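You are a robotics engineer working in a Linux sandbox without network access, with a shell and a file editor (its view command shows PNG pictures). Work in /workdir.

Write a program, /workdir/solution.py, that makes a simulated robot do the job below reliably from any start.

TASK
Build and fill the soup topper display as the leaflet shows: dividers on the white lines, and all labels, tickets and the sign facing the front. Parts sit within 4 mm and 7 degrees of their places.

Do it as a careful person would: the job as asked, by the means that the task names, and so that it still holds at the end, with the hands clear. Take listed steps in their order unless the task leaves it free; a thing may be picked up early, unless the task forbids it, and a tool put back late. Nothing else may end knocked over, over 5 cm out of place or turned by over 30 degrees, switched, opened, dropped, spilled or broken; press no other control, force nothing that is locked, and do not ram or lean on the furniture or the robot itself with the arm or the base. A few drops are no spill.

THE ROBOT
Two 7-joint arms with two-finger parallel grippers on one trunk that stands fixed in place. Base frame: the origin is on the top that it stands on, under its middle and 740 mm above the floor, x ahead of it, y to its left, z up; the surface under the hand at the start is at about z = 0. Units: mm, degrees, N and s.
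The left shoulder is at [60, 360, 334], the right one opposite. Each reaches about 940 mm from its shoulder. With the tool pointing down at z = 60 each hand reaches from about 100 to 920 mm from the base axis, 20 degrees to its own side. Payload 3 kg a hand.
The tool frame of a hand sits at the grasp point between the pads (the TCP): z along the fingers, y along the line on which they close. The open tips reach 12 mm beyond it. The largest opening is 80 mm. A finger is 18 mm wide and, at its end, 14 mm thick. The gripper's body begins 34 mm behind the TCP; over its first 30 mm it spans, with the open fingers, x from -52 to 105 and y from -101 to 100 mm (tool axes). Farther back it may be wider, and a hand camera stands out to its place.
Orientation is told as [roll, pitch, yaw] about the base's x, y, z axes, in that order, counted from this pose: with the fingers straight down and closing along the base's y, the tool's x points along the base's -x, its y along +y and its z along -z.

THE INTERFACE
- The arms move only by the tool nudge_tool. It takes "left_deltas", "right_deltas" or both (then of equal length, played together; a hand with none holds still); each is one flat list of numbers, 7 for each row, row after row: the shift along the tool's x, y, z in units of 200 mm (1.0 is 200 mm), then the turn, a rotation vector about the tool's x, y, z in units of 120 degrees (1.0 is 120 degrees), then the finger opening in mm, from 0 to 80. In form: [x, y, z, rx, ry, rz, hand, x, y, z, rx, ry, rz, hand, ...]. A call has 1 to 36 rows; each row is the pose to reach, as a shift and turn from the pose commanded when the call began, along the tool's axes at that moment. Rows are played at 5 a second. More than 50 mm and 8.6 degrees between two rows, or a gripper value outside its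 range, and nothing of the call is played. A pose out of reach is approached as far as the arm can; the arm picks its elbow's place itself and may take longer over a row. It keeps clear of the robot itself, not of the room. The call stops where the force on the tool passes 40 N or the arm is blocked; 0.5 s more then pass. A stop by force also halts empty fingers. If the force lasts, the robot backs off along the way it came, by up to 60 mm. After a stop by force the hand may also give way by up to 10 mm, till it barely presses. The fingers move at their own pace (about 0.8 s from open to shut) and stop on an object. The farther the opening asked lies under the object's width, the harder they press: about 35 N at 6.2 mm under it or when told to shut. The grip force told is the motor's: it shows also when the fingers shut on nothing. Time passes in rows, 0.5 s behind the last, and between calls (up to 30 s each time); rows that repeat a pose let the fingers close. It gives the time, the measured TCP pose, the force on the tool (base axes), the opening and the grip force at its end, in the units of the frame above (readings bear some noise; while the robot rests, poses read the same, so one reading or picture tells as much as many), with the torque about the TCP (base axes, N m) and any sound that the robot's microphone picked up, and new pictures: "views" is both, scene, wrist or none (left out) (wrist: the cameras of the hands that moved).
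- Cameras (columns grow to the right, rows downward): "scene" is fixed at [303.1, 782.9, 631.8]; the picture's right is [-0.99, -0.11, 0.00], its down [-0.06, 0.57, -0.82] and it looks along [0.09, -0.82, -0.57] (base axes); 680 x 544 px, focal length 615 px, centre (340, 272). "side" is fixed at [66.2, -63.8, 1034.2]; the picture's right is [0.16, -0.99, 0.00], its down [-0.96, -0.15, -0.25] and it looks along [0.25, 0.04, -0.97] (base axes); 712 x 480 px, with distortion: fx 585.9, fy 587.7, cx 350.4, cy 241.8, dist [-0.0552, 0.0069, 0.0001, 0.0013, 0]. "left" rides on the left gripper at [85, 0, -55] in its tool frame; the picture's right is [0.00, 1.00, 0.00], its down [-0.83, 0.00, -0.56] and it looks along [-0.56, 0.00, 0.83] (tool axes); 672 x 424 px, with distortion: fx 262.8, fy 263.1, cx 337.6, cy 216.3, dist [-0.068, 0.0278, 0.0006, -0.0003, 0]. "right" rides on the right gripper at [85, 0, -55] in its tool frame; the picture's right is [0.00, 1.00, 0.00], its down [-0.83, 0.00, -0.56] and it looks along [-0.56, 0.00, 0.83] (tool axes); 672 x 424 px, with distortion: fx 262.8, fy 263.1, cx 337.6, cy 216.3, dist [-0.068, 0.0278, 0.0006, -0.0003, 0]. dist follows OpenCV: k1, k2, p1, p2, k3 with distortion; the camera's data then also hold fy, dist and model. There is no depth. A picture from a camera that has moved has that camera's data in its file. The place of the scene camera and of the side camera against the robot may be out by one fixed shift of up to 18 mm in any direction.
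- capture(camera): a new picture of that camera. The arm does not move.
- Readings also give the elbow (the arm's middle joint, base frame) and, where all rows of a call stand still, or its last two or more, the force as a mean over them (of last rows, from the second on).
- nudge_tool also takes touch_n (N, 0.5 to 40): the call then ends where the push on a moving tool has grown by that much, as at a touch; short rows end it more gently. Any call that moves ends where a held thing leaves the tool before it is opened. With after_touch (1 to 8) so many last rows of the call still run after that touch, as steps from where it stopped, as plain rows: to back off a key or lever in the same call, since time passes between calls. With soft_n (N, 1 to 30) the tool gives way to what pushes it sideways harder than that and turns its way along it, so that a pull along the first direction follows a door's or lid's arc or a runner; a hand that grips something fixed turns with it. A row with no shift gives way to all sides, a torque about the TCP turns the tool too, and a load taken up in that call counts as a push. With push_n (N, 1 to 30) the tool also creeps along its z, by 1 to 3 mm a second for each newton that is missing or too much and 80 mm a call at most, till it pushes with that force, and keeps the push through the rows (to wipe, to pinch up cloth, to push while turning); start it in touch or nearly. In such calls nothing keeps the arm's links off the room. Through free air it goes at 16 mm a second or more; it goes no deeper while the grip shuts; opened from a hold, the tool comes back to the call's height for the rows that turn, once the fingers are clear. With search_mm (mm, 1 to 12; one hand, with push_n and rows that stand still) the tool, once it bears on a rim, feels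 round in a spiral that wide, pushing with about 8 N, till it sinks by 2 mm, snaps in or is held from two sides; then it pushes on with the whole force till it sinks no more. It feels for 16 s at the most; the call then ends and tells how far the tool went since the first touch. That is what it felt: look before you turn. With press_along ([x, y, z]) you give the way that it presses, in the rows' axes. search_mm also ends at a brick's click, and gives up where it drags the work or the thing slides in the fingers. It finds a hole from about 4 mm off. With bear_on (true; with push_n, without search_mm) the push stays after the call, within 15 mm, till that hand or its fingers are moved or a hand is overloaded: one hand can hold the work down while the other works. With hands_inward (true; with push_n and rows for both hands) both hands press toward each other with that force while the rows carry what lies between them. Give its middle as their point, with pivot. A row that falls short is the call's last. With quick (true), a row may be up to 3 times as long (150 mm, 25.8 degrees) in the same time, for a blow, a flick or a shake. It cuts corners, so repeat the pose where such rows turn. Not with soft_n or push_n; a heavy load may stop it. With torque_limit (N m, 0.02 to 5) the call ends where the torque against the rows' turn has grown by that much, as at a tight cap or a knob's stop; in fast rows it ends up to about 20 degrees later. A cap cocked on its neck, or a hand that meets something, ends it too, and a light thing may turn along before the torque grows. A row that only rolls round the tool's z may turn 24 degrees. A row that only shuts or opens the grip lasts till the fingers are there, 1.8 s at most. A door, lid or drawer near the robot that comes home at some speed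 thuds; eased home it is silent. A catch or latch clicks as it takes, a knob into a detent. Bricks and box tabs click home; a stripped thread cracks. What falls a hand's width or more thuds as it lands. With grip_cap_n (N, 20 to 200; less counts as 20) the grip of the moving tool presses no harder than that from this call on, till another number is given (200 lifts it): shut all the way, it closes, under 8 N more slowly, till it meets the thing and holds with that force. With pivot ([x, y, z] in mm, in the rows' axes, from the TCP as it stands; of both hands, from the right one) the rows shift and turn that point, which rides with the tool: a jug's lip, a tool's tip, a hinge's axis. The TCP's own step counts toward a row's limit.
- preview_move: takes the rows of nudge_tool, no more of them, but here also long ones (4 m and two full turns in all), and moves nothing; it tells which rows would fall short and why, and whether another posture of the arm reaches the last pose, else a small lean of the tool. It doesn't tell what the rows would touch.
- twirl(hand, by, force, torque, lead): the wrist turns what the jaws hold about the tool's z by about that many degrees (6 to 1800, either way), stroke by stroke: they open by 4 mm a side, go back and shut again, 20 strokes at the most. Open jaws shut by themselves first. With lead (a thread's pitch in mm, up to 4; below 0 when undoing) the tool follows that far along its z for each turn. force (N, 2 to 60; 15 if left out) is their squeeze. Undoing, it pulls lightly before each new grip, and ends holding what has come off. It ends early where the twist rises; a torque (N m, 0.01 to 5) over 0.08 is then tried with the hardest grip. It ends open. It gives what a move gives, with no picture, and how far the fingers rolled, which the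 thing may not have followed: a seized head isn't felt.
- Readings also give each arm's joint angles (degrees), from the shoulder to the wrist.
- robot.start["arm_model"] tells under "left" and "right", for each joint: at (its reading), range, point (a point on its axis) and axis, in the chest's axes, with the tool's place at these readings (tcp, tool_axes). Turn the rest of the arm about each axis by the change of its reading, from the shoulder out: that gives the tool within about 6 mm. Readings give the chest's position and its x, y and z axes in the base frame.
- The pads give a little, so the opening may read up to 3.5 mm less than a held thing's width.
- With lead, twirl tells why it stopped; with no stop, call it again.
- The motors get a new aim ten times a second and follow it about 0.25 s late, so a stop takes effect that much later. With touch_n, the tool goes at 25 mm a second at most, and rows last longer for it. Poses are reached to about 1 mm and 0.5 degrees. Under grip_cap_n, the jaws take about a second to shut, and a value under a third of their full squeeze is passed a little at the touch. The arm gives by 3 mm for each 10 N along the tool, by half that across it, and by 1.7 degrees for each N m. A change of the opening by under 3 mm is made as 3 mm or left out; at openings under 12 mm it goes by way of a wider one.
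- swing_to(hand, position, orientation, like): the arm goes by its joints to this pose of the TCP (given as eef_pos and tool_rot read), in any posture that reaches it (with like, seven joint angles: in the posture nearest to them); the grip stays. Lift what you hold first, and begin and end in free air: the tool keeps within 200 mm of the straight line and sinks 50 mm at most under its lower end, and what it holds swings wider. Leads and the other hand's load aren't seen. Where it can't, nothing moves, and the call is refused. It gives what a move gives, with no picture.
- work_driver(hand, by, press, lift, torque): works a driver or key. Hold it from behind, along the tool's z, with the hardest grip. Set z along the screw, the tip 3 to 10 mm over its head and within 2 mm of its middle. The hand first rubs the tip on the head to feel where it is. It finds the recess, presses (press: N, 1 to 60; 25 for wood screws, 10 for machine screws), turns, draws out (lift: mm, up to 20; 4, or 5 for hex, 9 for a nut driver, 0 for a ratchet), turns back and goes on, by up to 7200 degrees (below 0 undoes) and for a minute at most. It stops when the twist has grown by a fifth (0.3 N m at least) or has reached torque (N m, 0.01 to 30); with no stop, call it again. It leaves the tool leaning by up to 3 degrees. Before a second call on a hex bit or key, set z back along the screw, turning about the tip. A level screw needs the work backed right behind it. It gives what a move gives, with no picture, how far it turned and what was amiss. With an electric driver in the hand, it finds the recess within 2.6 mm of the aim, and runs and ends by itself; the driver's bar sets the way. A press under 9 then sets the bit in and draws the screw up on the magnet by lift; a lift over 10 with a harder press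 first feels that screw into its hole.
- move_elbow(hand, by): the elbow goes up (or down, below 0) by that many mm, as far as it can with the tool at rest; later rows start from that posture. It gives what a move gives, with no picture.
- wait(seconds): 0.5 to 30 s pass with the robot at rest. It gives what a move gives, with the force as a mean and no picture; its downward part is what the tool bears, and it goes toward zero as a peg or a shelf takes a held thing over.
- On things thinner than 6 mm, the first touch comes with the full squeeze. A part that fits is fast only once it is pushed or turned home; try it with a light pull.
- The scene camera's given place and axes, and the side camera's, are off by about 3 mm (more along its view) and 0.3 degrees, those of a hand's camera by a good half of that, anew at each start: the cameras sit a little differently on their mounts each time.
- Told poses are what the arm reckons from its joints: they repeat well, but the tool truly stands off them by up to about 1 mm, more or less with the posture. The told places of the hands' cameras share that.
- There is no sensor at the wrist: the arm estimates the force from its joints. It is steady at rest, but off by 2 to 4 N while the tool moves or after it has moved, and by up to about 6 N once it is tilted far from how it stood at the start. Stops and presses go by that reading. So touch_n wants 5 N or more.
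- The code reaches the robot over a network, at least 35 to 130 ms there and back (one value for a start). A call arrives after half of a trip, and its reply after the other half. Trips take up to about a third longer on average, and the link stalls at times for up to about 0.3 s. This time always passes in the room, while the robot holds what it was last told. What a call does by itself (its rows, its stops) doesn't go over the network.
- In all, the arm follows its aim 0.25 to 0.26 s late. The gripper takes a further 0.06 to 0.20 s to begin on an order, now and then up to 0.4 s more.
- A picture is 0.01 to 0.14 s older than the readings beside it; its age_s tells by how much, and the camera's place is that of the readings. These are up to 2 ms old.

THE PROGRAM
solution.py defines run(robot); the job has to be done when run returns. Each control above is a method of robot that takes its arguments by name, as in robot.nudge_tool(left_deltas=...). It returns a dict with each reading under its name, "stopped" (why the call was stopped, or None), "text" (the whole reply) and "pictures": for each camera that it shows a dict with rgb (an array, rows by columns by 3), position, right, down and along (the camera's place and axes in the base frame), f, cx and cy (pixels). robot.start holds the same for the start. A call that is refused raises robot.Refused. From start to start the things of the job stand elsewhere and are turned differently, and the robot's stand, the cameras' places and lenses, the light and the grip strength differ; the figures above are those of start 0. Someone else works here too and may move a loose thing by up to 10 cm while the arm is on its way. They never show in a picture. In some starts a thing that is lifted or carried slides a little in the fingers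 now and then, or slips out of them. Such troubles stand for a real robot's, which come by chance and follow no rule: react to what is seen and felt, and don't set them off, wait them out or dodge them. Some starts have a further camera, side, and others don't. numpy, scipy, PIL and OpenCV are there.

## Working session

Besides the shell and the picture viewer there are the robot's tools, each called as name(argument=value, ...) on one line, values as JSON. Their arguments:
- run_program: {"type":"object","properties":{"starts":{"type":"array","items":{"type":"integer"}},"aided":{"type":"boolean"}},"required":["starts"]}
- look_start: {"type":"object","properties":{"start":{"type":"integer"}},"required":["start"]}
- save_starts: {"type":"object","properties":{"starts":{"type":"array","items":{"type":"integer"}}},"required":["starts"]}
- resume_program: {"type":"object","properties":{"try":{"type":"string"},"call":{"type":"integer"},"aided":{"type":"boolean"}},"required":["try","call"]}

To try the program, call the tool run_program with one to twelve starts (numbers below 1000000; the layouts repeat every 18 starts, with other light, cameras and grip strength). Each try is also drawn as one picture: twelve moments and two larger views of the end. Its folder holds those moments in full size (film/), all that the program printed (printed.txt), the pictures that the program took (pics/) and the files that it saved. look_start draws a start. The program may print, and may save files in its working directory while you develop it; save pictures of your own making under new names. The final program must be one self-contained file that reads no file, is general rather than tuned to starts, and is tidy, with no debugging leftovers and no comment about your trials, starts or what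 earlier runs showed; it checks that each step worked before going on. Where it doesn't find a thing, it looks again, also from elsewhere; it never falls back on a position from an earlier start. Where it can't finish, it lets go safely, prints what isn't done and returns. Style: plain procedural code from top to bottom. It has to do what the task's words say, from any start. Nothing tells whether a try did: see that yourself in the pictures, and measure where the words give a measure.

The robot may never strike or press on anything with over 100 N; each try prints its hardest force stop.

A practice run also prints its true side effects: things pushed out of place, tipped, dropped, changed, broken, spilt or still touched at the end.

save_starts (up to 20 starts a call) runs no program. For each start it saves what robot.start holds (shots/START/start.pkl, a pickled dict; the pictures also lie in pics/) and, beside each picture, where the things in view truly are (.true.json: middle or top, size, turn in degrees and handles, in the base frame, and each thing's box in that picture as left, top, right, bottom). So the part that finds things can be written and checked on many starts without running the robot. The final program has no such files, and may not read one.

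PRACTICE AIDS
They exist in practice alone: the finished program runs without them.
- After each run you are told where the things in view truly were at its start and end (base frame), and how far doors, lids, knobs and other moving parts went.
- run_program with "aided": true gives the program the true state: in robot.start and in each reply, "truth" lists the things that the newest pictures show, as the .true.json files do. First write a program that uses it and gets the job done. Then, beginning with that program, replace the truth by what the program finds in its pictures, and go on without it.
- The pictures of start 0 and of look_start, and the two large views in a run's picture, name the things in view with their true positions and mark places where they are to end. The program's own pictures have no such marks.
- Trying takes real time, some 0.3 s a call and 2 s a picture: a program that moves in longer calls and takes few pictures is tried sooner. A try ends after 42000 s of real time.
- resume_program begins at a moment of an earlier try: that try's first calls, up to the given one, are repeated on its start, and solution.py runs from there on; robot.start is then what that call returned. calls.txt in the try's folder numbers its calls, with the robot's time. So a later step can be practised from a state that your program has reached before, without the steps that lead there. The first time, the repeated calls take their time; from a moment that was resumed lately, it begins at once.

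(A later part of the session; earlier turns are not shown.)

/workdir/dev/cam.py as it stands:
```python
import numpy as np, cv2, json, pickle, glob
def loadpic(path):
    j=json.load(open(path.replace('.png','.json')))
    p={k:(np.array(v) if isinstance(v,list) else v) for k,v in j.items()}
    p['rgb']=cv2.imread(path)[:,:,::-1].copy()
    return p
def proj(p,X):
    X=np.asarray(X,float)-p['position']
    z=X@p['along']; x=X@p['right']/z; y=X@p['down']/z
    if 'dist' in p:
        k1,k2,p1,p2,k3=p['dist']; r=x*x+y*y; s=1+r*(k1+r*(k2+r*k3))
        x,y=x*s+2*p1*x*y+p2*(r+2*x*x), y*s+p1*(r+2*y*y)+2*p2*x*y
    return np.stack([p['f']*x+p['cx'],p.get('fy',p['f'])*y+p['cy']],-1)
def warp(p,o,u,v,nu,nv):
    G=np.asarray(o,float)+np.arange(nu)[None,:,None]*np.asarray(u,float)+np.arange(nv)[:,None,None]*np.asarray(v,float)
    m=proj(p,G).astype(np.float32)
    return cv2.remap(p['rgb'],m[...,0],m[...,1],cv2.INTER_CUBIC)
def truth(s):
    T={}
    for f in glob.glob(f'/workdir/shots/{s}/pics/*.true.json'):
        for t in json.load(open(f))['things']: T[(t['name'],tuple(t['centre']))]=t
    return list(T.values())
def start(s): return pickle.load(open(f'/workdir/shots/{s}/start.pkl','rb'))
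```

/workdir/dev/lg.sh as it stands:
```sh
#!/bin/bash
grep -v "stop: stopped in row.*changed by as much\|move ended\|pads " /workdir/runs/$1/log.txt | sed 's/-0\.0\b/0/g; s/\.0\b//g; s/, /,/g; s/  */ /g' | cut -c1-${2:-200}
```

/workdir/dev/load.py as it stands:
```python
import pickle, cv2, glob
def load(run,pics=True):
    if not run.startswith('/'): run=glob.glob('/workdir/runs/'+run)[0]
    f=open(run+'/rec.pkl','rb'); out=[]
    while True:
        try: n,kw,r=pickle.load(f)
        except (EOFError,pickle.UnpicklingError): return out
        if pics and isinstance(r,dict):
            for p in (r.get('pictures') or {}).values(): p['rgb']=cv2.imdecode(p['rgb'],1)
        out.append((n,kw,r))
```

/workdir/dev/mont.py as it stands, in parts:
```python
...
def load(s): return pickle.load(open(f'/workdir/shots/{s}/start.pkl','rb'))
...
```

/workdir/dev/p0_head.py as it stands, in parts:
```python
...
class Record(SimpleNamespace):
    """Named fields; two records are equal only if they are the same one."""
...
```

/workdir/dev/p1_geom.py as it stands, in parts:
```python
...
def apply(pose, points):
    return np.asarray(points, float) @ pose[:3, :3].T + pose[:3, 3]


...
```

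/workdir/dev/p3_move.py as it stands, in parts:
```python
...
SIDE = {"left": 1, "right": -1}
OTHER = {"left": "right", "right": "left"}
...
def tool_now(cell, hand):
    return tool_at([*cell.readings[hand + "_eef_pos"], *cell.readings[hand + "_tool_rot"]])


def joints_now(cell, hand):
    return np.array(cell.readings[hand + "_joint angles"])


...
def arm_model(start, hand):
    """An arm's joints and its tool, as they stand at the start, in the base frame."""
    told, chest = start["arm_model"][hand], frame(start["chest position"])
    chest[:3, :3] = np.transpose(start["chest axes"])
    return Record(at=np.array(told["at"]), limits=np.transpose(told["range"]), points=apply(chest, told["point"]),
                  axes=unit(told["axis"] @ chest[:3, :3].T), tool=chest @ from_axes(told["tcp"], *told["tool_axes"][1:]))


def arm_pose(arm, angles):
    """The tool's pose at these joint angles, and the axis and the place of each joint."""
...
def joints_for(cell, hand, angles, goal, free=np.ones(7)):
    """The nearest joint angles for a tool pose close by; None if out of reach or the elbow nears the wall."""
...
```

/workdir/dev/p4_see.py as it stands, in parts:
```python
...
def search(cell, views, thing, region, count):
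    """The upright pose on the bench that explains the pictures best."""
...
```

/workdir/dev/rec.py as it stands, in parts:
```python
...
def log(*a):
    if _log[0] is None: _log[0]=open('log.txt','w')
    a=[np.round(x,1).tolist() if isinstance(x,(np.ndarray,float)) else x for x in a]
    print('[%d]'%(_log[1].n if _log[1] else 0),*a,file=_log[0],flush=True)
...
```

```bash
cd /workdir && cat > dev/t41.py <<'E'
import re,glob,numpy as np
rows=[]
for f in sorted(glob.glob('/workdir/runs/01[2-8]*/log.txt')):
    L=open(f).read().split('\n'); held=None; off=None; first=False
    for i,l in enumerate(L):
        m=re.search(r'held (\w+).*?ERR \[(.*?)\] (\S+)',l)
        if m: held=(m.group(1),m.group(2),m.group(3)); first=True
        m=re.search(r'off aim \[(.*?)\]',l)
        if m: off=m.group(1)
        m=re.search(r'lowered: short (\S+) lateral \[(.*?)\]',l)
        if m and first and held:
            first=False; rows.append((held[0],float(m.group(1)),f.split('/')[-2],l.split()[0],m.group(2),held[1],held[2],off))
for k in ('divider','yellow','green','red','sign'):
    r=[x for x in rows if x[0]==k]; print(k,len(r),'missed',sum(x[1]>3 for x in r))
    if k=='divider':
        la=np.array([eval(x[4]) for x in r]); ok=np.array([x[1]<3 for x in r]); print(' lateral sd ok',la[ok].std(0).round(2),la[ok].mean(0).round(2))
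    for x in r:
        if x[1]>3 and not ('018_start10' in x[2] and int(x[3][1:-1])<80): print('  ',*x[1:])
E
python3 dev/t41.py | sed 's/, /,/g' | cut -c1-130
```

```text
divider 88 missed 24
 lateral sd ok [0.35 0.32] [0.14 0.03]
   12.7 012_start0 [39] 0.0,0.0 0.4,0.5,0.1 0.5 -1.2,0.3,0.3,0.1,0.1,0.3
   13.4 015_start0 [53] 0.2,0.3 2.3,0.1,-0.0 0.0 0.2,1.3,-0.4,0.2,0.3,-0.0
   12.6 015_start0 [78] 0.5,0.4 2.3,-0.1,-0.8 0.1 0.2,0.2,0.2,-0.2,-0.2,0.1
   13.4 015_start12 [30] -0.0,0.4 -0.9,0.1,0.5 -0.2 -0.6,-0.1,-0.4,-0.2,0.1,-0.2
   11.0 015_start12 [67] -0.1,0.1 0.6,-0.7,-0.0 -0.4 0.3,-0.4,0.6,0.0,-0.3,-0.1
   12.7 015_start12 [92] 0.2,0.1 0.2,-0.3,0.1 -0.4 -0.1,0.5,-0.3,-0.4,-0.1,0.2
   17.7 015_start8 [31] 0.1,0.0 0.1,-0.6,-0.6 -0.7 -0.0,0.2,0.4,0.5,0.0,-0.1
   13.5 016_start3 [71] 0.0,0.2 1.1,-0.7,0.5 -0.1 -0.4,0.1,0.8,-0.1,-0.3,-0.1
   13.3 016_start3 [119] 0.8,0.1 0.6,0.1,-0.3 0.1 0.1,1.3,0.7,-0.0,0.1,0.0
   14.8 017_start13 [256] 0.2,-0.1 -0.2,0.8,-1.8 0.2 -0.2,-0.7,0.2,0.1,0.1,-0.1
   16.9 018_start10 [155] 0.6,1.0 -1.5,-0.6,0.2 -0.4 -0.7,1.0,0.3,0.4,0.1,0.3
   5.9 018_start10 [161] 0.0,0.3 -3.2,-0.6,-4.5 0.4 -0.2,-0.8,0.7,0.1,-0.1,-0.0
   15.5 018_start13 [105] -0.3,-0.2 -0.3,-0.1,-0.4 0.1 -0.5,0.3,0.6,0.2,0.2,0.1
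   17.7 018_start14 [90] 0.2,0.5 -0.3,0.5,0.8 -0.2 0.7,-1.2,0.5,-0.1,0.1,-0.1
   5.5 018_start14 [234] 0.0,-0.4 0.0,-0.3,2.4 -0.0 0.2,-0.3,-0.3,0.3,-0.1,-0.0
   20.3 018_start2 [71] 0.1,-0.4 0.4,-0.4,3.7 -0.0 0.3,-0.2,-0.5,-0.1,0.0,-0.1
   19.5 018_start2 [184] 0.3,0.9 0.7,0.2,1.6 -0.2 0.3,0.5,0.5,-0.0,-0.1,-0.3
   17.3 018_start2 [238] -0.1,0.5 0.8,-0.5,-0.6 0.3 -0.3,0.1,-0.2,-0.2,-0.0,0.2
   13.0 018_start7 [108] 0.7,0.1 0.6,-0.5,-0.4 0.1 0.4,-0.1,0.2,0.2,-0.2,0.2
yellow 21 missed 9
   10.2 012_start8 [131] -0.0,-0.1 -0.9,-0.6,-0.2 -0.3 -0.1,0.4,-0.2,-0.2,0.1,-0.0
   9.9 012_start8 [135] 0.1,-0.3 -1.2,-1.1,-0.8 -0.3 0.1,0.4,0.1,0.3,-0.0,-0.1
   10.1 012_start8 [139] -0.3,0.0 -1.1,-1.3,0.1 0.0 -0.2,-0.9,0.1,0.2,-0.0,0.3
   9.8 012_start8 [145] -0.4,-0.3 -0.4,-0.9,-0.9 -0.5 -0.8,-0.0,0.2,0.2,-0.0,-0.2
   10.6 012_start8 [149] 0.6,-0.0 -0.4,-0.6,-0.2 -0.4 1.2,-0.5,-0.3,-0.2,0.1,-0.2
   10.4 015_start12 [171] 0.2,0.3 -0.1,-0.2,0.1 0.1 -0.8,0.2,-0.4,-0.0,-0.3,-0.3
   9.7 018_start3 [474] 0.2,-0.0 -1.0,-0.4,-0.9 -0.2 -0.6,-0.5,-0.3,-0.1,-0.2,0.1
   9.3 018_start7 [381] -0.1,-0.7 -1.1,0.3,0.6 -0.1 -0.6,-0.3,0.6,-0.4,-0.1,-0.1
   13.6 018_start7 [444] 0.4,0.7 0.3,-1.4,2.7 -0.3 -0.1,0.6,0.2,0.2,-0.1,-0.1
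green 39 missed 32
   7.5 012_start16 [154] 0.2,0.9 0.6,0.1,0.2 0.0 -0.5,0.4,-0.3,-0.3,-0.3,-0.0
   8.1 012_start16 [160] -0.1,-0.5 0.5,-0.5,1.1 0.1 0.7,0.0,-0.4,-0.4,0.3,0.0
   13.3 012_start16 [164] 0.2,0.2 0.2,-1.3,1.1 0.2 -0.5,-0.2,-0.3,0.1,-0.5,0.1
   8.1 012_start16 [170] -0.3,0.0 0.1,-0.5,0.9 0.1 0.2,-0.3,-0.1,0.3,0.2,0.1
   13.8 012_start16 [176] 0.8,-0.4 -0.3,-1.1,0.8 0.1 0.2,-0.1,0.5,-0.2,0.0,-0.0
   6.6 012_start16 [180] 0.4,1.2 0.5,-0.8,1.7 0.1 -0.5,1.0,-0.2,-0.2,-0.0,0.0
   13.3 012_start16 [186] -0.3,0.1 0.6,-1.1,1.1 0.1 0.5,0.3,0.4,0.0,-0.1,0.1
   8.0 012_start16 [192] 0.6,-0.1 -0.3,-0.5,1.3 0.1 -0.3,0.3,-0.7,-0.3,-0.2,-0.0
   13.7 012_start16 [198] -0.1,-0.1 -0.2,-0.4,1.0 0.1 -0.4,0.7,-0.4,-0.1,0.1,-0.1
   5.3 012_start16 [204] 0.7,0.5 -0.0,-0.8,1.4 0.1 0.7,-0.3,0.3,0.2,-0.3,0.1
   9.8 012_start8 [211] -0.3,0.2 -0.0,-0.5,-0.7 -0.1 -0.7,0.3,-0.3,-0.5,-0.2,0.2
   10.3 012_start8 [215] -0.5,0.7 -0.6,-0.8,-1.0 -0.2 0.2,-0.9,0.2,0.0,-0.3,0.2
   10.2 012_start8 [219] -0.1,0.0 -0.5,-0.9,-0.1 -0.6 -0.2,-1.4,0.1,0.0,-0.3,-0.3
   9.6 012_start8 [225] -0.2,-0.3 -0.8,-1.2,-0.7 -0.2 0.6,-0.4,0.0,0.1,-0.2,0.2
   10.3 012_start8 [229] -0.5,0.3 -1.2,-0.7,-0.8 -0.7 -0.1,-0.8,0.2,0.1,-0.2,-0.5
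   9.1 012_start8 [233] -0.4,0.4 -0.3,-0.4,-0.9 -0.2 -1.2,-0.3,0.4,0.1,0.3,0.1
   10.6 012_start8 [237] -0.6,0.7 -1.0,-0.8,-0.7 -0.8 0.6,-0.8,0.7,0.1,0.3,-0.4
   9.1 012_start8 [243] -0.3,0.3 -1.3,-1.3,-0.2 -0.3 -0.9,-0.2,-0.1,0.0,0.2,0.0
   9.5 012_start8 [251] 0.2,0.2 -1.7,-1.2,-1.9 -0.3 0.4,-0.1,-0.7,0.1,-0.3,-0.0
   8.7 012_start8 [257] -0.3,-0.1 -1.7,-1.1,-1.1 -0.3 0.1,-0.2,-0.4,0.0,0.1,0.1
   9.0 012_start8 [263] -0.1,0.5 -2.2,0.8,-1.3 -0.4 0.3,-0.2,-0.1,-0.0,-0.3,0.0
   8.7 012_start8 [267] 0.1,0.5 -1.7,0.6,-1.5 -0.4 0.1,-0.1,0.1,0.2,-0.4,-0.0
   8.8 012_start8 [273] 0.5,-0.1 -2.1,-0.1,-1.3 -0.4 -0.3,0.9,0.2,0.3,0.0,0.0
   8.8 012_start8 [279] 0.2,1.0 -1.7,-0.3,-2.3 -0.4 0.0,-0.0,0.5,-0.4,-0.2,0.0
   9.0 012_start8 [285] -0.1,0.6 -1.8,0.5,-2.2 -0.4 -0.1,-0.7,0.2,-0.3,0.2,0.0
   8.9 012_start8 [291] 0.2,0.6 -1.9,-0.2,-1.2 -0.4 0.3,-0.8,0.1,-0.3,0.2,0.0
   8.8 012_start8 [297] 0.0,1.1 -1.9,0.7,-1.1 -0.4 -0.9,-0.2,0.2,-0.4,0.2,-0.0
   8.6 012_start8 [303] 0.5,0.8 -2.2,0.1,-1.5 -0.5 -0.2,0.4,-0.1,0.2,0.0,0.0
   8.7 012_start8 [309] 0.1,0.4 -1.6,0.3,-1.6 -0.5 0.0,0.6,0.8,0.1,-0.5,-0.0
   7.6 012_start8 [315] -0.6,1.0 -1.7,0.6,-1.3 -0.5 -0.0,-0.5,-0.2,-0.4,-0.2,0.0
   8.3 012_start9 [132] -0.2,0.4 0.1,-0.3,-0.4 0.2 -0.3,-0.4,0.1,-0.4,-0.1,0.0
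   10.2 017_start6 [450] 0.2,-0.0 0.4,-0.1,0.0 0.2 -0.1,-0.1,-0.0,-0.3,-0.2,0.1
red 9 missed 2
   9.6 012_start16 [219] 0.5,0.2 0.5,1.4,-0.0 -0.2 1.2,0.4,-0.5,0.2,-0.4,-0.2
   10.1 018_start2 [761] -0.1,1.1 -0.3,1.2,-0.3 0.1 -0.2,-0.5,-0.6,-0.3,-0.4,-0.0
sign 6 missed 1
   23.6 018_start2 [1206] 1.0,-0.8 0.5,-2.5,-3.1 0.5 -0.3,0.1,-0.2,-0.2,-0.0,0.2
```

```bash
cd /workdir && for r in 016_start3 018_start3; do echo == $r; dev/lg.sh $r 175 | grep -A400 "STEP yellow" | grep "STEP\|try \|preview\|aside\|gripped\|SETB" | awk '{k=$2; if ($2=="STEP") c=0; c++; if (c<=9) print}' | head -26; done; echo == 007; grep -i "ticket" runs/007_start14/log.txt | head -8 | cut -c1-200
```

```text
== 016_start3
[129] STEP yellow ticket [-79,-6] 190.4 
[129] try yellow ticket right [190,318,44.6,0,0,173.4] [339.5,1.4,45.9,0.1,0,180] width 32 cost 50.1 room 7.2
[131] preview: 19 right hand would fall short: row 7,8,9,10,11,12,13,14,15,16,17,18,19 (row 7: the arm would meet the other arm; short by 17 mm and 147 degrees; another pos
[131] try yellow ticket right [190,318,44.6,0,-10,173.4] [339.5,1.4,45.9,0.1,-10,180] width 32 cost 78.4 room 7.7
[132] preview: 21 right hand would fall short: row 7,8,9,10,11,12,13,14,15,16,17,18,19,20,21 (row 7: the arm would meet the other arm; short by 17 mm and 150 degrees; ano
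[132] try yellow ticket right [190,318,44.6,0,40,-6.6] [339.5,1.4,45.9,-0.2,40,-0.1] width 32 cost 112.8 room 3.1
[133] preview: 16 right hand would fall short: row 7 (row 7: the arm would meet the robot's body; short by 10 mm and 0 degrees; another posture of the arm reaches the last pos
[133] try yellow ticket right [190,318,44.6,0,-20,173.4] [339.5,1.4,45.9,0.1,-20,179.9] width 32 cost 113.5 room 3.5
[134] preview: 23 right hand would fall short: row 8,9,10,11,12,13,14,15,16,17,18,19,20,21,22,23 (row 8: the arm would meet the other arm; short by 18 mm and 155 degrees
== 018_start3
[448] STEP yellow ticket [-79,-6] 657.6 
[448] try yellow ticket right [189.8,318.3,44.6,0,0,173.4] [339.6,1.4,46,0.1,0,180] width 32 cost 50.1 room 7.2
[449] preview: 19 right hand would fall short: row 7,8,9,10,11,12,13,14,15,16,17,18,19 (row 7: the arm would meet the other arm; short by 17 mm and 146 degrees; another pos
[450] preview: 11 right hand would fall short: row 7,8,9,10,11 (row 7: the arm would meet the other arm; short by 17 mm and 146 degrees; no clear posture reaches the last pose
[450] try yellow ticket right [189.8,318.3,44.6,0,-10,173.4] [339.6,1.4,46,0.1,-10,180] width 32 cost 78.5 room 7.7
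[451] preview: 21 right hand would fall short: row 7,8,9,10,11,12,13,14,15,16,17,18,19,20,21 (row 7: the arm would meet the other arm; short by 17 mm and 149 degrees; ano
[452] preview: 11 right hand would fall short: row 7,8,9,10,11 (row 7: the arm would meet the other arm; short by 17 mm and 149 degrees; no clear posture reaches the last pose
[452] try yellow ticket right [189.8,318.3,44.6,0,40,-6.6] [339.6,1.4,46,-0.2,40,-0.1] width 32 cost 113.1 room 3
[453] preview: 16 right hand would fall short: row 7 (row 7: the arm would meet the robot's body; short by 9 mm and 0 degrees; another posture of the arm reaches the last pose
[489] STEP green ticket [-79,-54] 717.6 
[489] aside: crouton carton [244.8,-10.7,0]
[489] try crouton carton left [244.8,-10.7,84,0,0,-45.2] [405,438.5,84,0,0,0] width 52 cost 46.8 room 14.2
[491] try crouton carton left [244.8,-10.7,84,0,0,-45.2] [480,438.5,84,0,0,0] width 52 cost 48.8 room 30
[491] try crouton carton right [244.8,-10.7,84,0,0,134.8] [655,-186.5,84,0,0,135] width 52 cost 51 room 7.2
[499] gripped 50.8 18.1 [-0.4,0,2.8]
[517] STEP green ticket [-79,-54] 762.2 
[517] try green ticket right [181.1,256.6,44.6,0,-10,83.2] [339.5,-46.9,46,0,-9.9,90] width 3 cost 38.5 room 3.2
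[519] preview: 16 right hand would fall short: row 5,6,7,8 (row 5: the arm would meet the other arm; short by 10 mm and 0 degrees; another posture of the arm reaches the last 
[520] preview: 8 right hand would fall short: row 5,6,7,8 (row 5: the arm would meet the other arm; short by 10 mm and 0 degrees; no clear posture reaches the last pose from h
[520] try green ticket right [181.1,256.6,44.6,0,-20,83.2] [339.5,-46.9,46,0,-19.9,90] width 3 cost 67.7 room 2.5
[521] preview: 16 right hand would fall short: row 6,7,8 (row 6: the arm would meet the robot's body; short by 31 mm and 0 degrees; another posture of the arm reaches the last
[522] preview: 8 right hand would fall short: row 6,7,8 (row 6: the arm would meet the robot's body; short by 31 mm and 0 degrees; no clear posture reaches the last pose from 
[522] aside: herb carton [202.3,102.9,0]
[522] try herb carton right [202.3,102.9,54,0,0,-2.9] [180,13.5,54,0,0,0] width 28 cost 6.1 room 17.6
[545] STEP green ticket [-79,-54] 792 
[545] try green ticket right [181.1,256.6,44.6,0,-10,83.2] [339.6,-46.7,45.9,0,-9.9,90] width 3 cost 38.5 room 3.2
== 007
```

```bash
cd /workdir && dev/lg.sh 016_start3 150 | grep -A600 "STEP green" | grep "STEP\|try \|preview\|aside\|gripped\|SETB" | head -24; ls runs/007_start14; grep -n "grip\|pick\|take" runs/007_start14/log.txt | sed -n 1,12p | cut -c1-160; python3 - <<'E'
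import sys; sys.path.insert(0,'dev')
import cam,numpy as np
for k in range(18):
    T=cam.truth(k); print(k,[(t['name'][0],*np.int32(t['centre'][:2]).tolist()) for t in T if 'ticket' in t['name']],[int(t['yaw']+90) for t in T if 'ticket' in t['name']][:1])
E
```

```text
calls.txt
film.png
log.txt
printed.txt
rec.pkl
solution.py
0 [('g', 276, 288), ('y', 290, 349), ('r', 261, 227)] [-13]
1 [('g', 259, 258), ('y', 265, 321), ('r', 253, 195)] [-5]
2 [('g', 241, 243), ('y', 206, 295), ('r', 276, 190)] [34]
3 [('g', 182, 256), ('y', 189, 318), ('r', 174, 193)] [-7]
4 [('g', 213, 252), ('y', 217, 315), ('r', 209, 190)] [-4]
5 [('g', 237, 206), ('y', 210, 262), ('r', 265, 149)] [26]
6 [('g', 246, 176), ('y', 247, 239), ('r', 244, 114)] [-1]
7 [('g', 304, 261), ('y', 318, 323), ('r', 290, 200)] [-13]
8 [('g', 237, 291), ('y', 252, 352), ('r', 223, 229)] [-13]
9 [('g', 292, 260), ('y', 270, 319), ('r', 314, 201)] [20]
10 [('g', 202, 225), ('y', 185, 286), ('r', 218, 164)] [15]
11 [('g', 212, 238), ('y', 204, 300), ('r', 220, 175)] [7]
12 [('g', 264, 298), ('y', 279, 359), ('r', 250, 237)] [-13]
13 [('g', 227, 259), ('y', 218, 321), ('r', 237, 196)] [9]
14 [('g', 184, 336), ('y', 204, 396), ('r', 164, 276)] [-19]
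15 [('g', 89, 164), ('y', 87, 227), ('r', 91, 101)] [2]
16 [('g', 286, 233), ('y', 275, 295), ('r', 297, 171)] [10]
17 [('g', 217, 315), ('y', 236, 375), ('r', 198, 255)] [-17]
```

```bash
cd /workdir && dev/lg.sh 016_start3 150 | tail -32 | cut -c1-150 | grep -v "^ " | tail -14; cut -c1-170 runs/007_start14/log.txt | sed -n 1,30p
```

```text
[211] might be [407.6,-357.1,33.8] up [0.1,-0.2,1] support 0.16 match 0.53 5384 print 0.000 room -21 score 0.15 ERR [-0.4,-1.1,-19.2] -1.1 tilt 12.1/0
[211] might be [407.2,-355.6,71.5] up [0,0,1] support 0.22 match 0.67 7849 print 0.000 room 17 score 0.52 ERR [-0.8,0.4,18.5] 133.9 tilt 1.8/0
[211] might be [408.2,-355.7,71.1] up [0,0,1] support 0.23 match 0.72 8032 print 0.000 room 17 score 0.59 ERR [0.2,0.3,18.1] -0.6 tilt 1.2/0
[211] might be [405.4,-355,55.7] up [0,0.1,-1] support 0.18 match 0.43 10414 print 0.000 room 1 score 0.59 ERR [-2.6,1,2.7] 147.3 tilt 173.1/0
[211] might be [407.4,-355.9,54.2] up [0.1,-0.1,-1] support 0.19 match 0.47 10607 print 0.000 room 0 score 0.64 ERR [-0.6,0.1,1.2] -0.4 tilt 171.9/0
[211] might be [390.2,-366,115.9] up [-0.4,-0.1,0.9] support 0.17 match 0.56 5961 print 0.000 room 30 score 0.00 ERR [-17.8,-10,62.9] 53.2 tilt 21.8/0
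[211] might be [393.4,-361.8,106.6] up [0.3,0,0.9] support 0.17 match 0.55 6111 print 0.000 room 30 score -0.01 ERR [-14.6,-5.8,53.6] -120.3 tilt 20/0
[211] might be [396.3,-360.3,97.3] up [-0.4,0,-0.9] support 0.14 match 0.28 11101 print 0.000 room 30 score -0.35 ERR [-11.7,-4.3,44.3] 63.2 tilt 158.
[211] might be [393.8,-362.1,102.6] up [0.5,0,-0.9] support 0.12 match 0.22 11933 print 0.000 room 30 score -0.42 ERR [-14.2,-6.1,49.6] -103.1 tilt 15
[211] refound chili bottle [407.2,-355.5,52.8] up [0,0,1] None ERR [-0.8,0.5,-0.2] 82.6 tilt 0.3/0
[211] Traceback (most recent call last):
TypeError: 'NoneType' object is not subscriptable

[211] cpu 67.1
[1] left (430, 280, 400, 0, 30, 0) True [429.5, 279.4, 399.8, -0.2, 30.0, -0.2] [12.7, -12.5, -2.9, 120.1, 4.5, 101.9, 9.6]
[3] left (400, 190, 380, 0, 10, -90) True [401.0, 190.4, 379.8, -0.2, 10.1, -90.2] [30.7, -28.3, -0.1, 139.1, -9.0, 74.7, -56.8]
[5] left (420, 260, 360, 0, 5, -180) True [419.4, 260.1, 359.8, -0.1, 5.3, -179.8] [45.9, -39.8, -26.2, 148.9, -20.9, 64.5, -146.7]
[8] left (330, 600, 420, 0, 0, 0) True [330.4, 599.8, 420.5, 0.2, 0.0, -0.3] [-16.2, -38.8, -19.8, 139.4, -12.8, 77.8, -29.5]
[10] right (430, -280, 400, 0, 30, 0) True [429.6, -280.6, 399.9, 0.2, 29.9, 0.3] [7.7, -12.6, 1.5, 120.2, 5.0, 101.9, 8.5]
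[12] right (400, -250, 380, 0, 15, -85) True [400.3, -249.8, 380.3, -0.3, 15.1, -85.3] [-4.5, -38.2, 12.8, 146.9, 24.1, 72.3, 83.0]
[15] right (400, -200, 380, 0, 15, 90) True [400.1, -199.9, 379.9, 0.0, 15.1, 89.8] [26.7, -27.7, 4.2, 138.5, -11.3, 77.1, -56.2]
[17]    stop: stopped in row 11 (right hand): the arm was blocked (forearm on something outside); the commanded pose is now the measured one
[17] right (450, -250, 360, 0, 5, 180) False [435.0, -234.7, 366.1, -0.1, 8.1, 152.0] [33.0, -32.3, -10.8, 145.8, -13.8, 61.5, -122.3]
[19] right hand would fall short: row 2 (row 2: joint 4 at its end (1 is at the shoulder); short by 234.0 mm and 0.0 degrees; no clear posture reaches the last pose from 
[20] every row is in reach
[20] cpu 0.3
```

View /workdir/runs/018_start3/film.png

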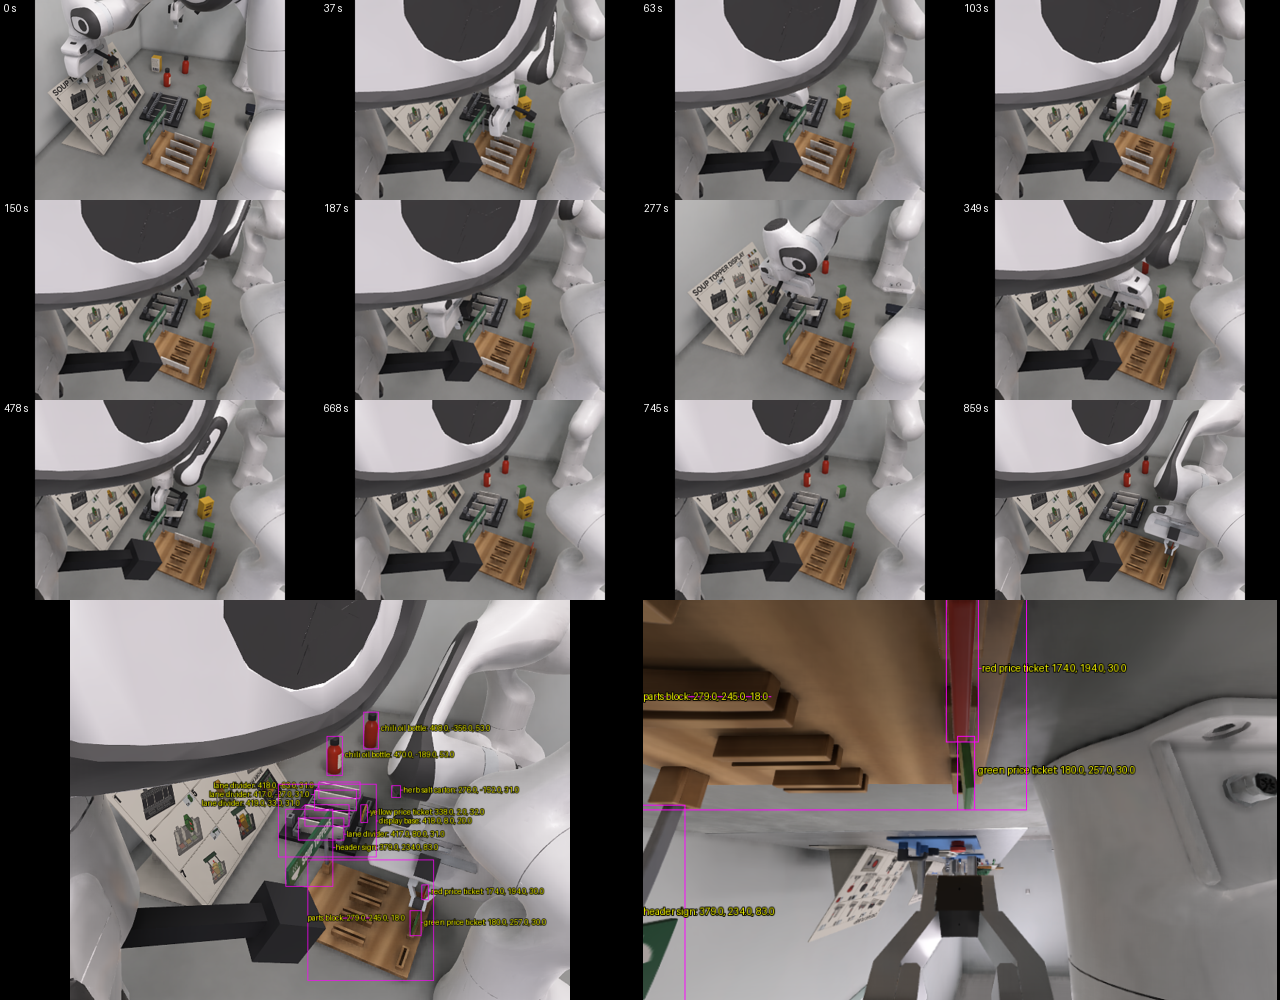

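```bash
cd /workdir && cat > dev/t42.py <<'E'
# collects previews with their first failing row and my reckoned joints
from off import *
import glob,re,pickle
out=[]
for d in sorted(glob.glob('/workdir/runs/01*/rec.pkl')):
    R=load(d[:-8],False); st=R[0][2]; rd=st; arms={h:arm_model(st,h) for h in SIDE}; n=0
    cell=Record(arm=arms,bench_middle=(0,-5000),readings=st)
    for name,kw,r in R[1:]:
        if not isinstance(r,dict) or name.startswith('snap'): continue
        n+=1
        if name in('preview_move','nudge_tool'):
            h='left' if 'left_deltas' in kw else 'right'; cell.readings=rd
            m=re.search(r'\(row (\d+): ([^;]*); short by (\S+) mm and (\S+) deg',r['text'])
            T=tool_now(cell,h); q=joints_now(cell,h); prev=T; qs=[]
            for k,row in enumerate(np.reshape(kw[h+'_deltas'],(-1,7))):
                L=np.eye(4); L[:3,3]=row[:3]*200; L[:3,:3]=Rotation.from_rotvec(row[3:6]*120,degrees=True).as_matrix(); G=T@L
                rv=Rotation.from_matrix(G[:3,:3]@prev[:3,:3].T).as_rotvec(); dp=G[:3,3]-prev[:3,3]; N=int(max(np.linalg.norm(dp)/20,np.degrees(np.linalg.norm(rv))/5))+1
                for j in range(1,N+1):
                    P=np.eye(4); P[:3,:3]=Rotation.from_rotvec(rv*j/N).as_matrix()@prev[:3,:3]; P[:3,3]=prev[:3,3]+dp*j/N
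                    q=joints_for(cell,h,q,P) if q is not None else None
                    if q is not None: qs.append((k+1,q,np.linalg.norm(dp)*(1-j/N)))
                prev=G
                if m and k+1==int(m.group(1)): break
            if name=='preview_move' or m: out.append(dict(run=d.split('/')[-2],n=n,name=name,hand=h,arms=arms,other=np.array(rd[OTHER[h]+'_joint angles']),qs=qs,why=m and m.group(2),row=m and int(m.group(1)),short=m and (float(m.group(3)),float(m.group(4))),ok=q is not None))
        if 'left_eef_pos' in r: rd=r
import collections; print(collections.Counter((o['name'],o['why'],o['ok']) for o in out))
for o in out: o['arms']={h:vars(a) for h,a in o['arms'].items()}
pickle.dump(out,open('/workdir/dev/prev.pkl','wb'))
E
cd dev && time OMP_NUM_THREADS=1 python3 t42.py
```

```text
Counter({('preview_move', None, True): 608, ('preview_move', "the arm would meet the robot's body", True): 189, ('preview_move', 'the arm would meet the other arm', True): 176, ('preview_move', 'joint 7 at its end (1 is at the shoulder)', True): 148, ('preview_move', 'joint 2, 7 at its end (1 is at the shoulder)', True): 59, ('nudge_tool', 'the arm would meet the other arm', True): 44, ('preview_move', None, False): 5, ('preview_move', 'the arm is stretched', True): 2, ('nudge_tool', 'joint 4 at its end (1 is at the shoulder)', True): 1, ('preview_move', 'joint 4 at its end (1 is at the shoulder)', False): 1, ('preview_move', "the arm would meet the robot's body", False): 1, ('nudge_tool', "the arm would meet the robot's body", True): 1})
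real	0m37.165s
user	0m36.719s
sys	0m0.420s
```

```bash
cd /workdir && cat > dev/t43.py <<'E'
from off import *
import pickle,collections
D=pickle.load(open('/workdir/dev/prev.pkl','rb'))
def caps(arm,q):
    T,a,p=arm_pose(arm,q)
    C={'l1':(p[0],p[0]-(0,0,333),60),'l2':(p[0]-60*a[1],p[0]+60*a[1],60),'l3':(p[0]+96*a[2],p[0]+246*a[2],60),'l4':(p[3]-60*a[3],p[3]+60*a[3],60),
       'l5':(p[4]-310*a[4],p[4]-210*a[4],60),'l5+':(p[4]-200*a[4]+80*a[5],p[4]-0*a[4]+80*a[5],25),'l5-':(p[4]-200*a[4]-80*a[5],p[4]-0*a[4]-80*a[5],25),'l6':(p[4]-40*a[5],p[4]+40*a[5],50),'l7':(p[6]-167*a[6],p[6]-27*a[6],45),
       'hand':(apply(T,(0,-75,-68)),apply(T,(0,75,-68)),32),'cam':(apply(T,(40,0,-80)),apply(T,(92,0,-66)),22)}
    return {k:(np.linspace(c[0],c[1],12),c[2]) for k,c in C.items()}
mast=(np.linspace((0,0,0),(0,0,900),60),0)
def dists(o,q):
    h=o['hand']; A=caps(Record(**o['arms'][h]),q); B=caps(Record(**o['arms'][OTHER[h]]),o['other']); B['mast']=mast
    return {(i,j):cdist(a[0],b[0]).min()-a[1]-b[1] for i,a in A.items() for j,b in B.items() if i not in('l1','l2')}
seen=set()
for o in D:
    if o['why'] and 'meet' in o['why'] and o['ok'] and o['short'][1]<5:
        c=[x for x in o['qs'] if x[0]==o['row']]; k,q,rest=min(c,key=lambda x:abs(x[2]-o['short'][0])); T=arm_pose(Record(**o['arms'][o['hand']]),q)[0]
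        key=(o['why'],*np.int32(T[:3,3]/15),*np.int32(q[5:]/20))
        if key in seen: continue
        seen.add(key); d=dists(o,q)
        print(o['run'][1:3]+o['run'][9:],o['n'],o['hand'][0],o['why'][-5:],np.int32(T[:3,3]).tolist(),np.int32(q).tolist(),int(o['other'][0]),' '.join('%s/%s %d'%(*k,v) for k,v in sorted(d.items(),key=lambda x:x[1])[:3]),'M',' '.join('%s %d'%(k[0],v) for k,v in sorted(d.items(),key=lambda x:x[1]) if k[1]=='mast')[:7])
E
cd dev && OMP_NUM_THREADS=1 python3 t43.py | sed 's/, /,/g' | head -50
```

```text
118 99 r r arm [315,320,139] [72,43,0,83,-23,54,99] -23 cam/l3 0 l5+/l2 17 l6/l2 25 M l4 54 l
118 104 r r arm [315,320,141] [71,43,2,82,-25,54,100] -23 cam/l3 0 l5+/l2 18 l6/l2 26 M l4 57 l
118 114 r r arm [321,303,156] [65,39,8,87,-28,54,100] -23 cam/l3 21 l5+/l2 37 l6/l2 45 M l4 80 l
1212 210 l  body [234,-346,100] [74,47,1,81,-1,50,61] 22 l5-/l1 9 cam/l1 13 l5-/l2 20 M l4 39 l
1212 212 l  body [234,-346,83] [74,52,0,73,10,58,53] 22 cam/l1 23 l5-/l1 31 l5-/l2 36 M l4 39 l
128 113 r  body [252,351,109] [61,50,17,77,-16,54,6] 29 l6/l3 -42 cam/l3 -39 l5+/l3 -30 M l4 80 l
128 114 r  body [265,343,117] [59,44,16,90,-17,37,6] 29 cam/l3 -41 l7/l3 -38 l6/l3 -28 M l4 94 l
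128 115 r  body [253,356,93] [65,61,17,58,-16,72,4] 29 l6/l3 -45 l5+/l3 -43 cam/l3 -32 M l4 64 l
128 116 r  body [252,351,93] [61,52,18,77,-18,53,97] 29 l6/l3 -56 l5+/l3 -41 hand/l3 -31 M l4 83 l
128 157 r  body [254,292,117] [64,43,10,84,-9,62,1] 29 cam/l3 -68 l7/l3 -45 hand/l3 -32 M l4 75 l
128 158 r  body [256,300,115] [66,53,11,66,-9,80,1] 29 cam/l3 -74 l6/l3 -20 l7/l3 -19 M l4 63 l
128 160 r  body [256,300,119] [55,56,29,65,-24,83,-171] 29 l7/l3 -18 hand/l3 -15 l6/l3 -10 M l4 103 
128 181 r  body [252,285,117] [58,38,16,97,-14,46,5] 29 l7/l3 -69 cam/l3 -62 hand/l3 -49 M l4 99 l
128 182 r  body [254,292,120] [56,45,21,84,-17,64,6] 29 cam/l3 -72 l7/l3 -44 hand/l3 -35 M l4 100 
128 183 r  body [237,283,109] [62,34,12,108,-12,28,6] 29 l7/l3 -95 hand/l3 -51 cam/l3 -35 M l4 93 l
128 185 r  body [236,277,107] [71,32,3,116,-2,11,0] 29 l7/l3 -75 hand/l3 -48 cam/l3 -14 M l4 78 l
128 187 r  body [235,275,89] [74,35,3,119,25,-5,-25] 29 l7/l3 -53 hand/l3 -23 cam/l3 14 M l4 60 l
128 193 r  body [252,285,117] [50,40,26,97,-23,47,-169] 29 l7/l3 -69 hand/l3 -49 cam/l3 -10 M l4 125 
128 197 r  body [237,283,109] [50,37,25,107,-27,30,-164] 29 l7/l3 -95 hand/l3 -51 cam/l3 -27 M l4 127 
163 133 r  body [190,317,56] [51,56,24,82,21,57,61] -19 hand/l3 -24 cam/l3 -9 cam/l1 28 M l4 125 
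163 139 r r arm [261,294,129] [48,41,28,94,-24,50,-86] -48 l5+/l2 45 l6/l2 47 l7/l2 54 M l4 130 
163 141 r r arm [247,301,154] [49,40,27,91,-9,53,-96] -48 l5+/l2 44 l6/l2 50 l7/l2 68 M l4 128 
163 144 r r arm [222,310,169] [51,39,25,89,4,57,-103] -48 l5+/l2 46 l6/l2 49 l7/l2 62 M l4 120 
163 145 r r arm [190,317,93] [55,48,21,87,16,54,-112] -48 l5+/l2 19 hand/l3 24 l6/l2 31 M l4 105 
166 256 r r arm [236,229,189] [76,20,-1,114,-16,43,87] -65 l7/l2 33 hand/l2 44 l5+/mast 49 M l5+ 49 
1710 257 l r arm [363,62,338] [-2,-37,33,154,74,59,-12] 43 l7/l7 -7 cam/l7 -4 l7/hand -2 M l4 216 
1710 258 l r arm [364,36,316] [2,-29,31,156,91,57,-28] 43 cam/l7 -14 l7/l7 -6 l7/hand 6 M l4 217 
1710 274 l r arm [361,73,273] [-1,-31,39,156,65,48,-7] 43 l7/hand -46 l6/l7 -3 cam/l7 0 M l4 210 
1710 275 l r arm [361,73,348] [-6,-41,37,151,60,62,0] 43 l7/hand -13 cam/l7 -9 l7/l7 -7 M l4 207 
173 118 l r arm [471,100,276] [21,-10,4,143,50,41,14] 37 cam/l7 -2 l7/hand 15 l6/l7 16 M l4 236 
1814 45 r r arm [286,329,144] [79,44,-7,81,-6,55,-83] -18 l5+/l2 -1 l6/l2 12 l4/mast 36 M l4 36 l
1814 51 r r arm [291,345,144] [78,47,-6,75,-5,58,-83] -18 l5+/l2 -1 l6/l2 13 l4/mast 32 M l4 32 l
1814 74 r r arm [251,290,118] [51,42,28,94,-36,53,-63] -18 hand/l3 18 l7/l2 29 l7/l3 31 M l4 119 
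1814 297 r  body [207,396,82] [68,59,14,64,-2,55,95] 11 hand/l3 -64 l6/l3 -40 l5+/l3 -36 M l4 52 l
1814 299 r  body [205,397,68] [64,61,16,64,6,54,87] 11 hand/l3 -59 l7/l3 -38 l6/l3 -34 M l4 67 l
1814 301 r r arm [234,377,126] [68,52,11,69,-11,58,100] 11 hand/l3 -71 cam/l3 -24 l7/l3 -22 M l4 53 l
1814 305 r  body [205,397,56] [61,64,19,63,14,54,79] 11 hand/l3 -48 l7/l3 -39 l6/l3 -27 M l4 82 l
1814 337 r  body [185,337,56] [56,54,20,85,31,48,65] 11 l7/l3 -67 cam/l3 -54 hand/l3 -43 M l4 106 
1814 359 r r arm [202,334,118] [56,46,27,86,-25,52,-69] 11 hand/l3 -89 l7/l3 -62 cam/l3 -43 M l4 98 l
1814 361 r  body [189,336,95] [54,48,28,88,-15,46,-76] 11 hand/l3 -74 l7/l3 -73 cam/l3 -65 M l4 106 
1814 363 r  body [193,334,94] [51,49,29,89,-2,45,-87] 11 hand/l3 -80 l7/l3 -59 cam/l3 -52 M l4 119 
1814 371 r  body [185,337,66] [48,54,31,88,6,43,-97] 11 l7/l3 -77 hand/l3 -57 cam/l3 -30 M l4 133 
1814 395 r r arm [193,335,95] [68,45,8,88,18,47,-100] 11 hand/l3 -81 l7/l3 -58 cam/l3 -52 M l4 62 l
1814 397 r  body [184,338,57] [78,52,-9,82,57,60,54] 11 l7/l3 -67 cam/l3 -55 hand/l3 -44 M l4 29 l
1814 398 r  body [184,338,57] [64,50,12,86,28,46,-109] 11 l7/l3 -83 hand/l3 -49 cam/l3 -23 M l4 73 l
1814 405 r r arm [288,319,135] [51,45,26,84,-22,55,-78] -49 l5+/l2 38 l6/l2 48 l7/l2 78 M l4 123 
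1814 407 r r arm [267,321,154] [50,43,25,86,-9,54,-86] -49 l5+/l2 44 l6/l2 53 l7/l2 84 M l4 124 
1814 409 r r arm [215,330,169] [53,40,24,88,5,53,-92] -49 l5+/l2 33 l6/l2 35 l7/l2 53 M l4 113 
1814 412 r  body [184,338,69] [57,50,20,87,19,45,-104] -49 l5+/l2 11 hand/l3 26 l6/l2 26 M l4 97 l
183 519 r r arm [192,237,115] [51,28,24,120,-23,24,9] -45 l7/l2 39 hand/l1 45 hand/l3 79 M l5+ 90 
```

```bash
cd /workdir/dev && cat > t44.py <<'E'
exec(open('t43.py').read().split('seen=set()')[0])
seen=set()
for o in D:
    k=(o['run'],tuple(np.int32(o['other']/10)))
    if o['hand']=='right' and k not in seen and o['why'] and 'meet' in o['why']:
        seen.add(k); arm=Record(**o['arms']['left']); T,a,p=arm_pose(arm,o['other']); print(o['run'],np.int32(o['other']).tolist(),np.round(a[2],2),np.int32(p[3]),np.int32(T[:3,3]))
print(np.round(arm.axes,2),arm.at,np.int32(arm.points))
E
python3 t44.py
```

```text
011_start8 [-23, -29, -22, 130, -11, 76, 0] [ 0.45  0.2  -0.87] [-32 353 647] [319 680 430]
012_start12 [-19, -30, -26, 131, -13, 76, 0] [ 0.48  0.17 -0.86] [-42 363 644] [319 680 429]
012_start8 [29, -61, -52, 127, -44, 96, 29] [ 0.76 -0.43 -0.48] [-128  541  530] [317 679 429]
012_start9 [24, -55, -52, 128, -40, 92, 26] [ 0.75 -0.35 -0.57] [-123  516  554] [319 679 430]
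016_start3 [-19, -30, -25, 130, -13, 77, 1] [ 0.48  0.17 -0.86] [-41 361 644] [318 679 430]
016_start3 [-48, -26, -2, 131, -1, 75, -9] [ 0.3   0.34 -0.89] [ 11 310 653] [318 679 429]
016_start6 [-14, -31, -29, 130, -15, 78, 3] [ 0.51  0.13 -0.85] [-51 373 640] [319 678 431]
016_start6 [-47, -26, -2, 131, -1, 75, -9] [ 0.3   0.34 -0.89] [ 10 310 653] [319 678 431]
016_start6 [-65, -27, 12, 131, 5, 76, -15] [ 0.19  0.42 -0.89] [ 44 284 651] [317 678 432]
017_start10 [-48, -26, -2, 131, 0, 75, -10] [ 0.3   0.34 -0.89] [ 12 310 653] [319 679 429]
017_start3 [-20, -29, -24, 130, -12, 77, 0] [ 0.46  0.18 -0.87] [-37 359 645] [319 680 429]
018_start14 [-18, -30, -26, 130, -13, 77, 1] [ 0.48  0.16 -0.86] [-43 365 643] [319 680 429]
018_start14 [11, -44, -46, 129, -31, 85, 17] [ 0.68 -0.14 -0.72] [-104  456  599] [318 679 430]
018_start14 [-49, -27, 0, 131, 0, 75, -10] [ 0.29  0.35 -0.89] [ 13 307 652] [318 679 430]
018_start3 [-36, -27, -12, 131, -5, 75, -5] [ 0.37  0.28 -0.89] [-11 329 651] [319 679 431]
018_start3 [-17, -30, -27, 131, -13, 77, 1] [ 0.49  0.16 -0.86] [-45 365 642] [318 679 427]
018_start3 [-45, -27, -4, 131, -2, 75, -8] [ 0.32  0.33 -0.89] [  5 313 652] [319 678 427]
[[ 0.    0.   -1.  ]
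 [ 0.24  0.97  0.  ]
 [-0.28  0.07 -0.96]
 [ 0.31  0.95 -0.02]
 [-0.77  0.26  0.58]
 [ 0.32  0.95 -0.  ]
 [-0.    0.    1.  ]] [ 14.07  16.75   3.95 108.52  -1.39  54.78  18.74] [[ 59 360 333]
 [ 59 360 333]
 [148 337 636]
 [223 313 612]
 [566 199 458]
 [566 199 458]
 [649 171 351]]
```

```bash
cd /workdir/dev && python3 - <<'E'
s=open('t43.py').read()
s=s.replace("T,a,p=arm_pose(arm,q)\n","T,a,p=arm_pose(arm,q); a=a.copy(); a[0::2]*=np.sign(a[0,2])\n")
s=s.replace("print(o['run']","if '128' not in o['run'][1:3]+o['run'][9:]: print(o['run']")
open('t43.py','w').write(s)
E
OMP_NUM_THREADS=1 python3 t43.py | sed 's/, /,/g' | head -50
```

```text
118 99 r r arm [315,320,139] [72,43,0,83,-23,54,99] -23 l5+/l2 17 l6/l2 25 l4/mast 54 M l4 54 l
118 104 r r arm [315,320,141] [71,43,2,82,-25,54,100] -23 l5+/l2 18 l6/l2 26 l7/l2 56 M l4 57 l
118 114 r r arm [321,303,156] [65,39,8,87,-28,54,100] -23 l5+/l2 37 l6/l2 45 l7/l2 68 M l4 80 l
1212 210 l  body [234,-346,100] [74,47,1,81,-1,50,61] 22 cam/l1 13 l5-/l2 20 l5-/l1 27 M l4 39 l
1212 212 l  body [234,-346,83] [74,52,0,73,10,58,53] 22 cam/l1 23 l5-/l1 34 l5-/l2 35 M l4 39 l
163 133 r  body [190,317,56] [51,56,24,82,21,57,61] -19 cam/l1 28 l5+/l2 75 l6/l2 86 M l4 125 
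163 139 r r arm [261,294,129] [48,41,28,94,-24,50,-86] -48 l5+/l2 45 l6/l2 47 l7/l2 54 M l4 130 
163 141 r r arm [247,301,154] [49,40,27,91,-9,53,-96] -48 l5+/l2 44 l6/l2 50 l7/l2 68 M l4 128 
163 144 r r arm [222,310,169] [51,39,25,89,4,57,-103] -48 l5+/l2 46 l6/l2 49 l7/l2 62 M l4 120 
163 145 r r arm [190,317,93] [55,48,21,87,16,54,-112] -48 l5+/l2 19 l6/l2 31 hand/l1 76 M l4 105 
166 256 r r arm [236,229,189] [76,20,-1,114,-16,43,87] -65 l7/l2 33 hand/l2 44 l5+/mast 49 M l5+ 49 
1710 257 l r arm [363,62,338] [-2,-37,33,154,74,59,-12] 43 cam/l7 -4 hand/l7 25 l6/l7 47 M l5 188 
1710 258 l r arm [364,36,316] [2,-29,31,156,91,57,-28] 43 cam/l7 -14 hand/hand 9 hand/l7 22 M l5 206 
1710 274 l r arm [361,73,273] [-1,-31,39,156,65,48,-7] 43 l6/l7 -3 cam/l7 0 l5-/l7 8 M l5- 174
1710 275 l r arm [361,73,348] [-6,-41,37,151,60,62,0] 43 cam/l7 -9 hand/l7 25 l7/l7 44 M l5- 149
173 118 l r arm [471,100,276] [21,-10,4,143,50,41,14] 37 cam/l7 -2 l6/l7 16 hand/hand 28 M l4 236 
1814 45 r r arm [286,329,144] [79,44,-7,81,-6,55,-83] -18 l5+/l2 -1 l6/l2 12 l4/mast 36 M l4 36 l
1814 51 r r arm [291,345,144] [78,47,-6,75,-5,58,-83] -18 l5+/l2 -1 l6/l2 13 l4/mast 32 M l4 32 l
1814 74 r r arm [251,290,118] [51,42,28,94,-36,53,-63] -18 l7/l2 29 l6/l2 34 l5+/l2 37 M l4 119 
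1814 297 r  body [207,396,82] [68,59,14,64,-2,55,95] 11 l5+/l1 10 l5+/l2 11 cam/l1 14 M l4 52 l
1814 299 r  body [205,397,68] [64,61,16,64,6,54,87] 11 cam/l1 21 l5+/l1 34 l5+/l2 37 M l4 67 l
1814 301 r r arm [234,377,126] [68,52,11,69,-11,58,100] 11 l5+/l2 8 l5+/l1 16 cam/l1 17 M l4 53 l
1814 305 r  body [205,397,56] [61,64,19,63,14,54,79] 11 cam/l1 32 l5+/l1 63 l5+/l2 68 M l4 82 l
1814 337 r  body [185,337,56] [56,54,20,85,31,48,65] 11 cam/l1 18 hand/l1 77 l5+/l2 90 M l4 106 
1814 359 r r arm [202,334,118] [56,46,27,86,-25,52,-69] 11 l5+/l2 12 l6/l2 21 l7/l2 39 M l4 98 l
1814 361 r  body [189,336,95] [54,48,28,88,-15,46,-76] 11 l5+/l2 23 l6/l2 34 l7/l1 48 M l4 106 
1814 363 r  body [193,334,94] [51,49,29,89,-2,45,-87] 11 l5+/l2 43 l6/l2 57 hand/l1 66 M l4 119 
1814 371 r  body [185,337,66] [48,54,31,88,6,43,-97] 11 l5+/l2 65 hand/l1 68 l5+/l1 77 M l4 133 
1814 395 r r arm [193,335,95] [68,45,8,88,18,47,-100] 11 l5+/l2 25 l6/l2 39 l5+/l1 44 M l4 62 l
1814 397 r  body [184,338,57] [78,52,-9,82,57,60,54] 11 cam/l1 18 l4/mast 29 l5+/l2 72 M l4 29 l
1814 398 r  body [184,338,57] [64,50,12,86,28,46,-109] 11 l5+/l2 52 l5+/l1 59 l6/l2 66 M l4 73 l
1814 405 r r arm [288,319,135] [51,45,26,84,-22,55,-78] -49 l5+/l2 38 l6/l2 48 l7/l2 78 M l4 123 
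1814 407 r r arm [267,321,154] [50,43,25,86,-9,54,-86] -49 l5+/l2 44 l6/l2 53 l7/l2 84 M l4 124 
1814 409 r r arm [215,330,169] [53,40,24,88,5,53,-92] -49 l5+/l2 33 l6/l2 35 l7/l2 53 M l4 113 
1814 412 r  body [184,338,69] [57,50,20,87,19,45,-104] -49 l5+/l2 11 l6/l2 26 l5+/l1 65 M l4 97 l
183 519 r r arm [192,237,115] [51,28,24,120,-23,24,9] -45 l7/l2 39 hand/l1 45 hand/l2 81 M l5+ 90 
183 521 r  body [179,247,94] [56,31,18,123,-35,8,21] -45 hand/l1 42 l7/l2 58 l7/l1 88 M l5+ 93 
183 549 r  body [180,249,80] [63,35,5,115,-84,-5,69] -45 hand/l1 50 l7/l2 91 l4/mast 94 M l4 94 l
183 555 r  body [179,247,94] [62,30,12,124,-24,6,13] -45 hand/l1 42 l7/l2 58 l5+/mast 73 M l5+ 73 
183 563 r  body [181,256,68] [71,36,12,124,27,-11,-32] -45 hand/l1 43 l4/mast 65 l5/mast 70 M l4 65 l
183 572 r r arm [182,257,111] [85,32,-1,107,143,0,-143] -45 l6/l2 19 l5-/mast 21 l5/mast 35 M l5- 21 
```

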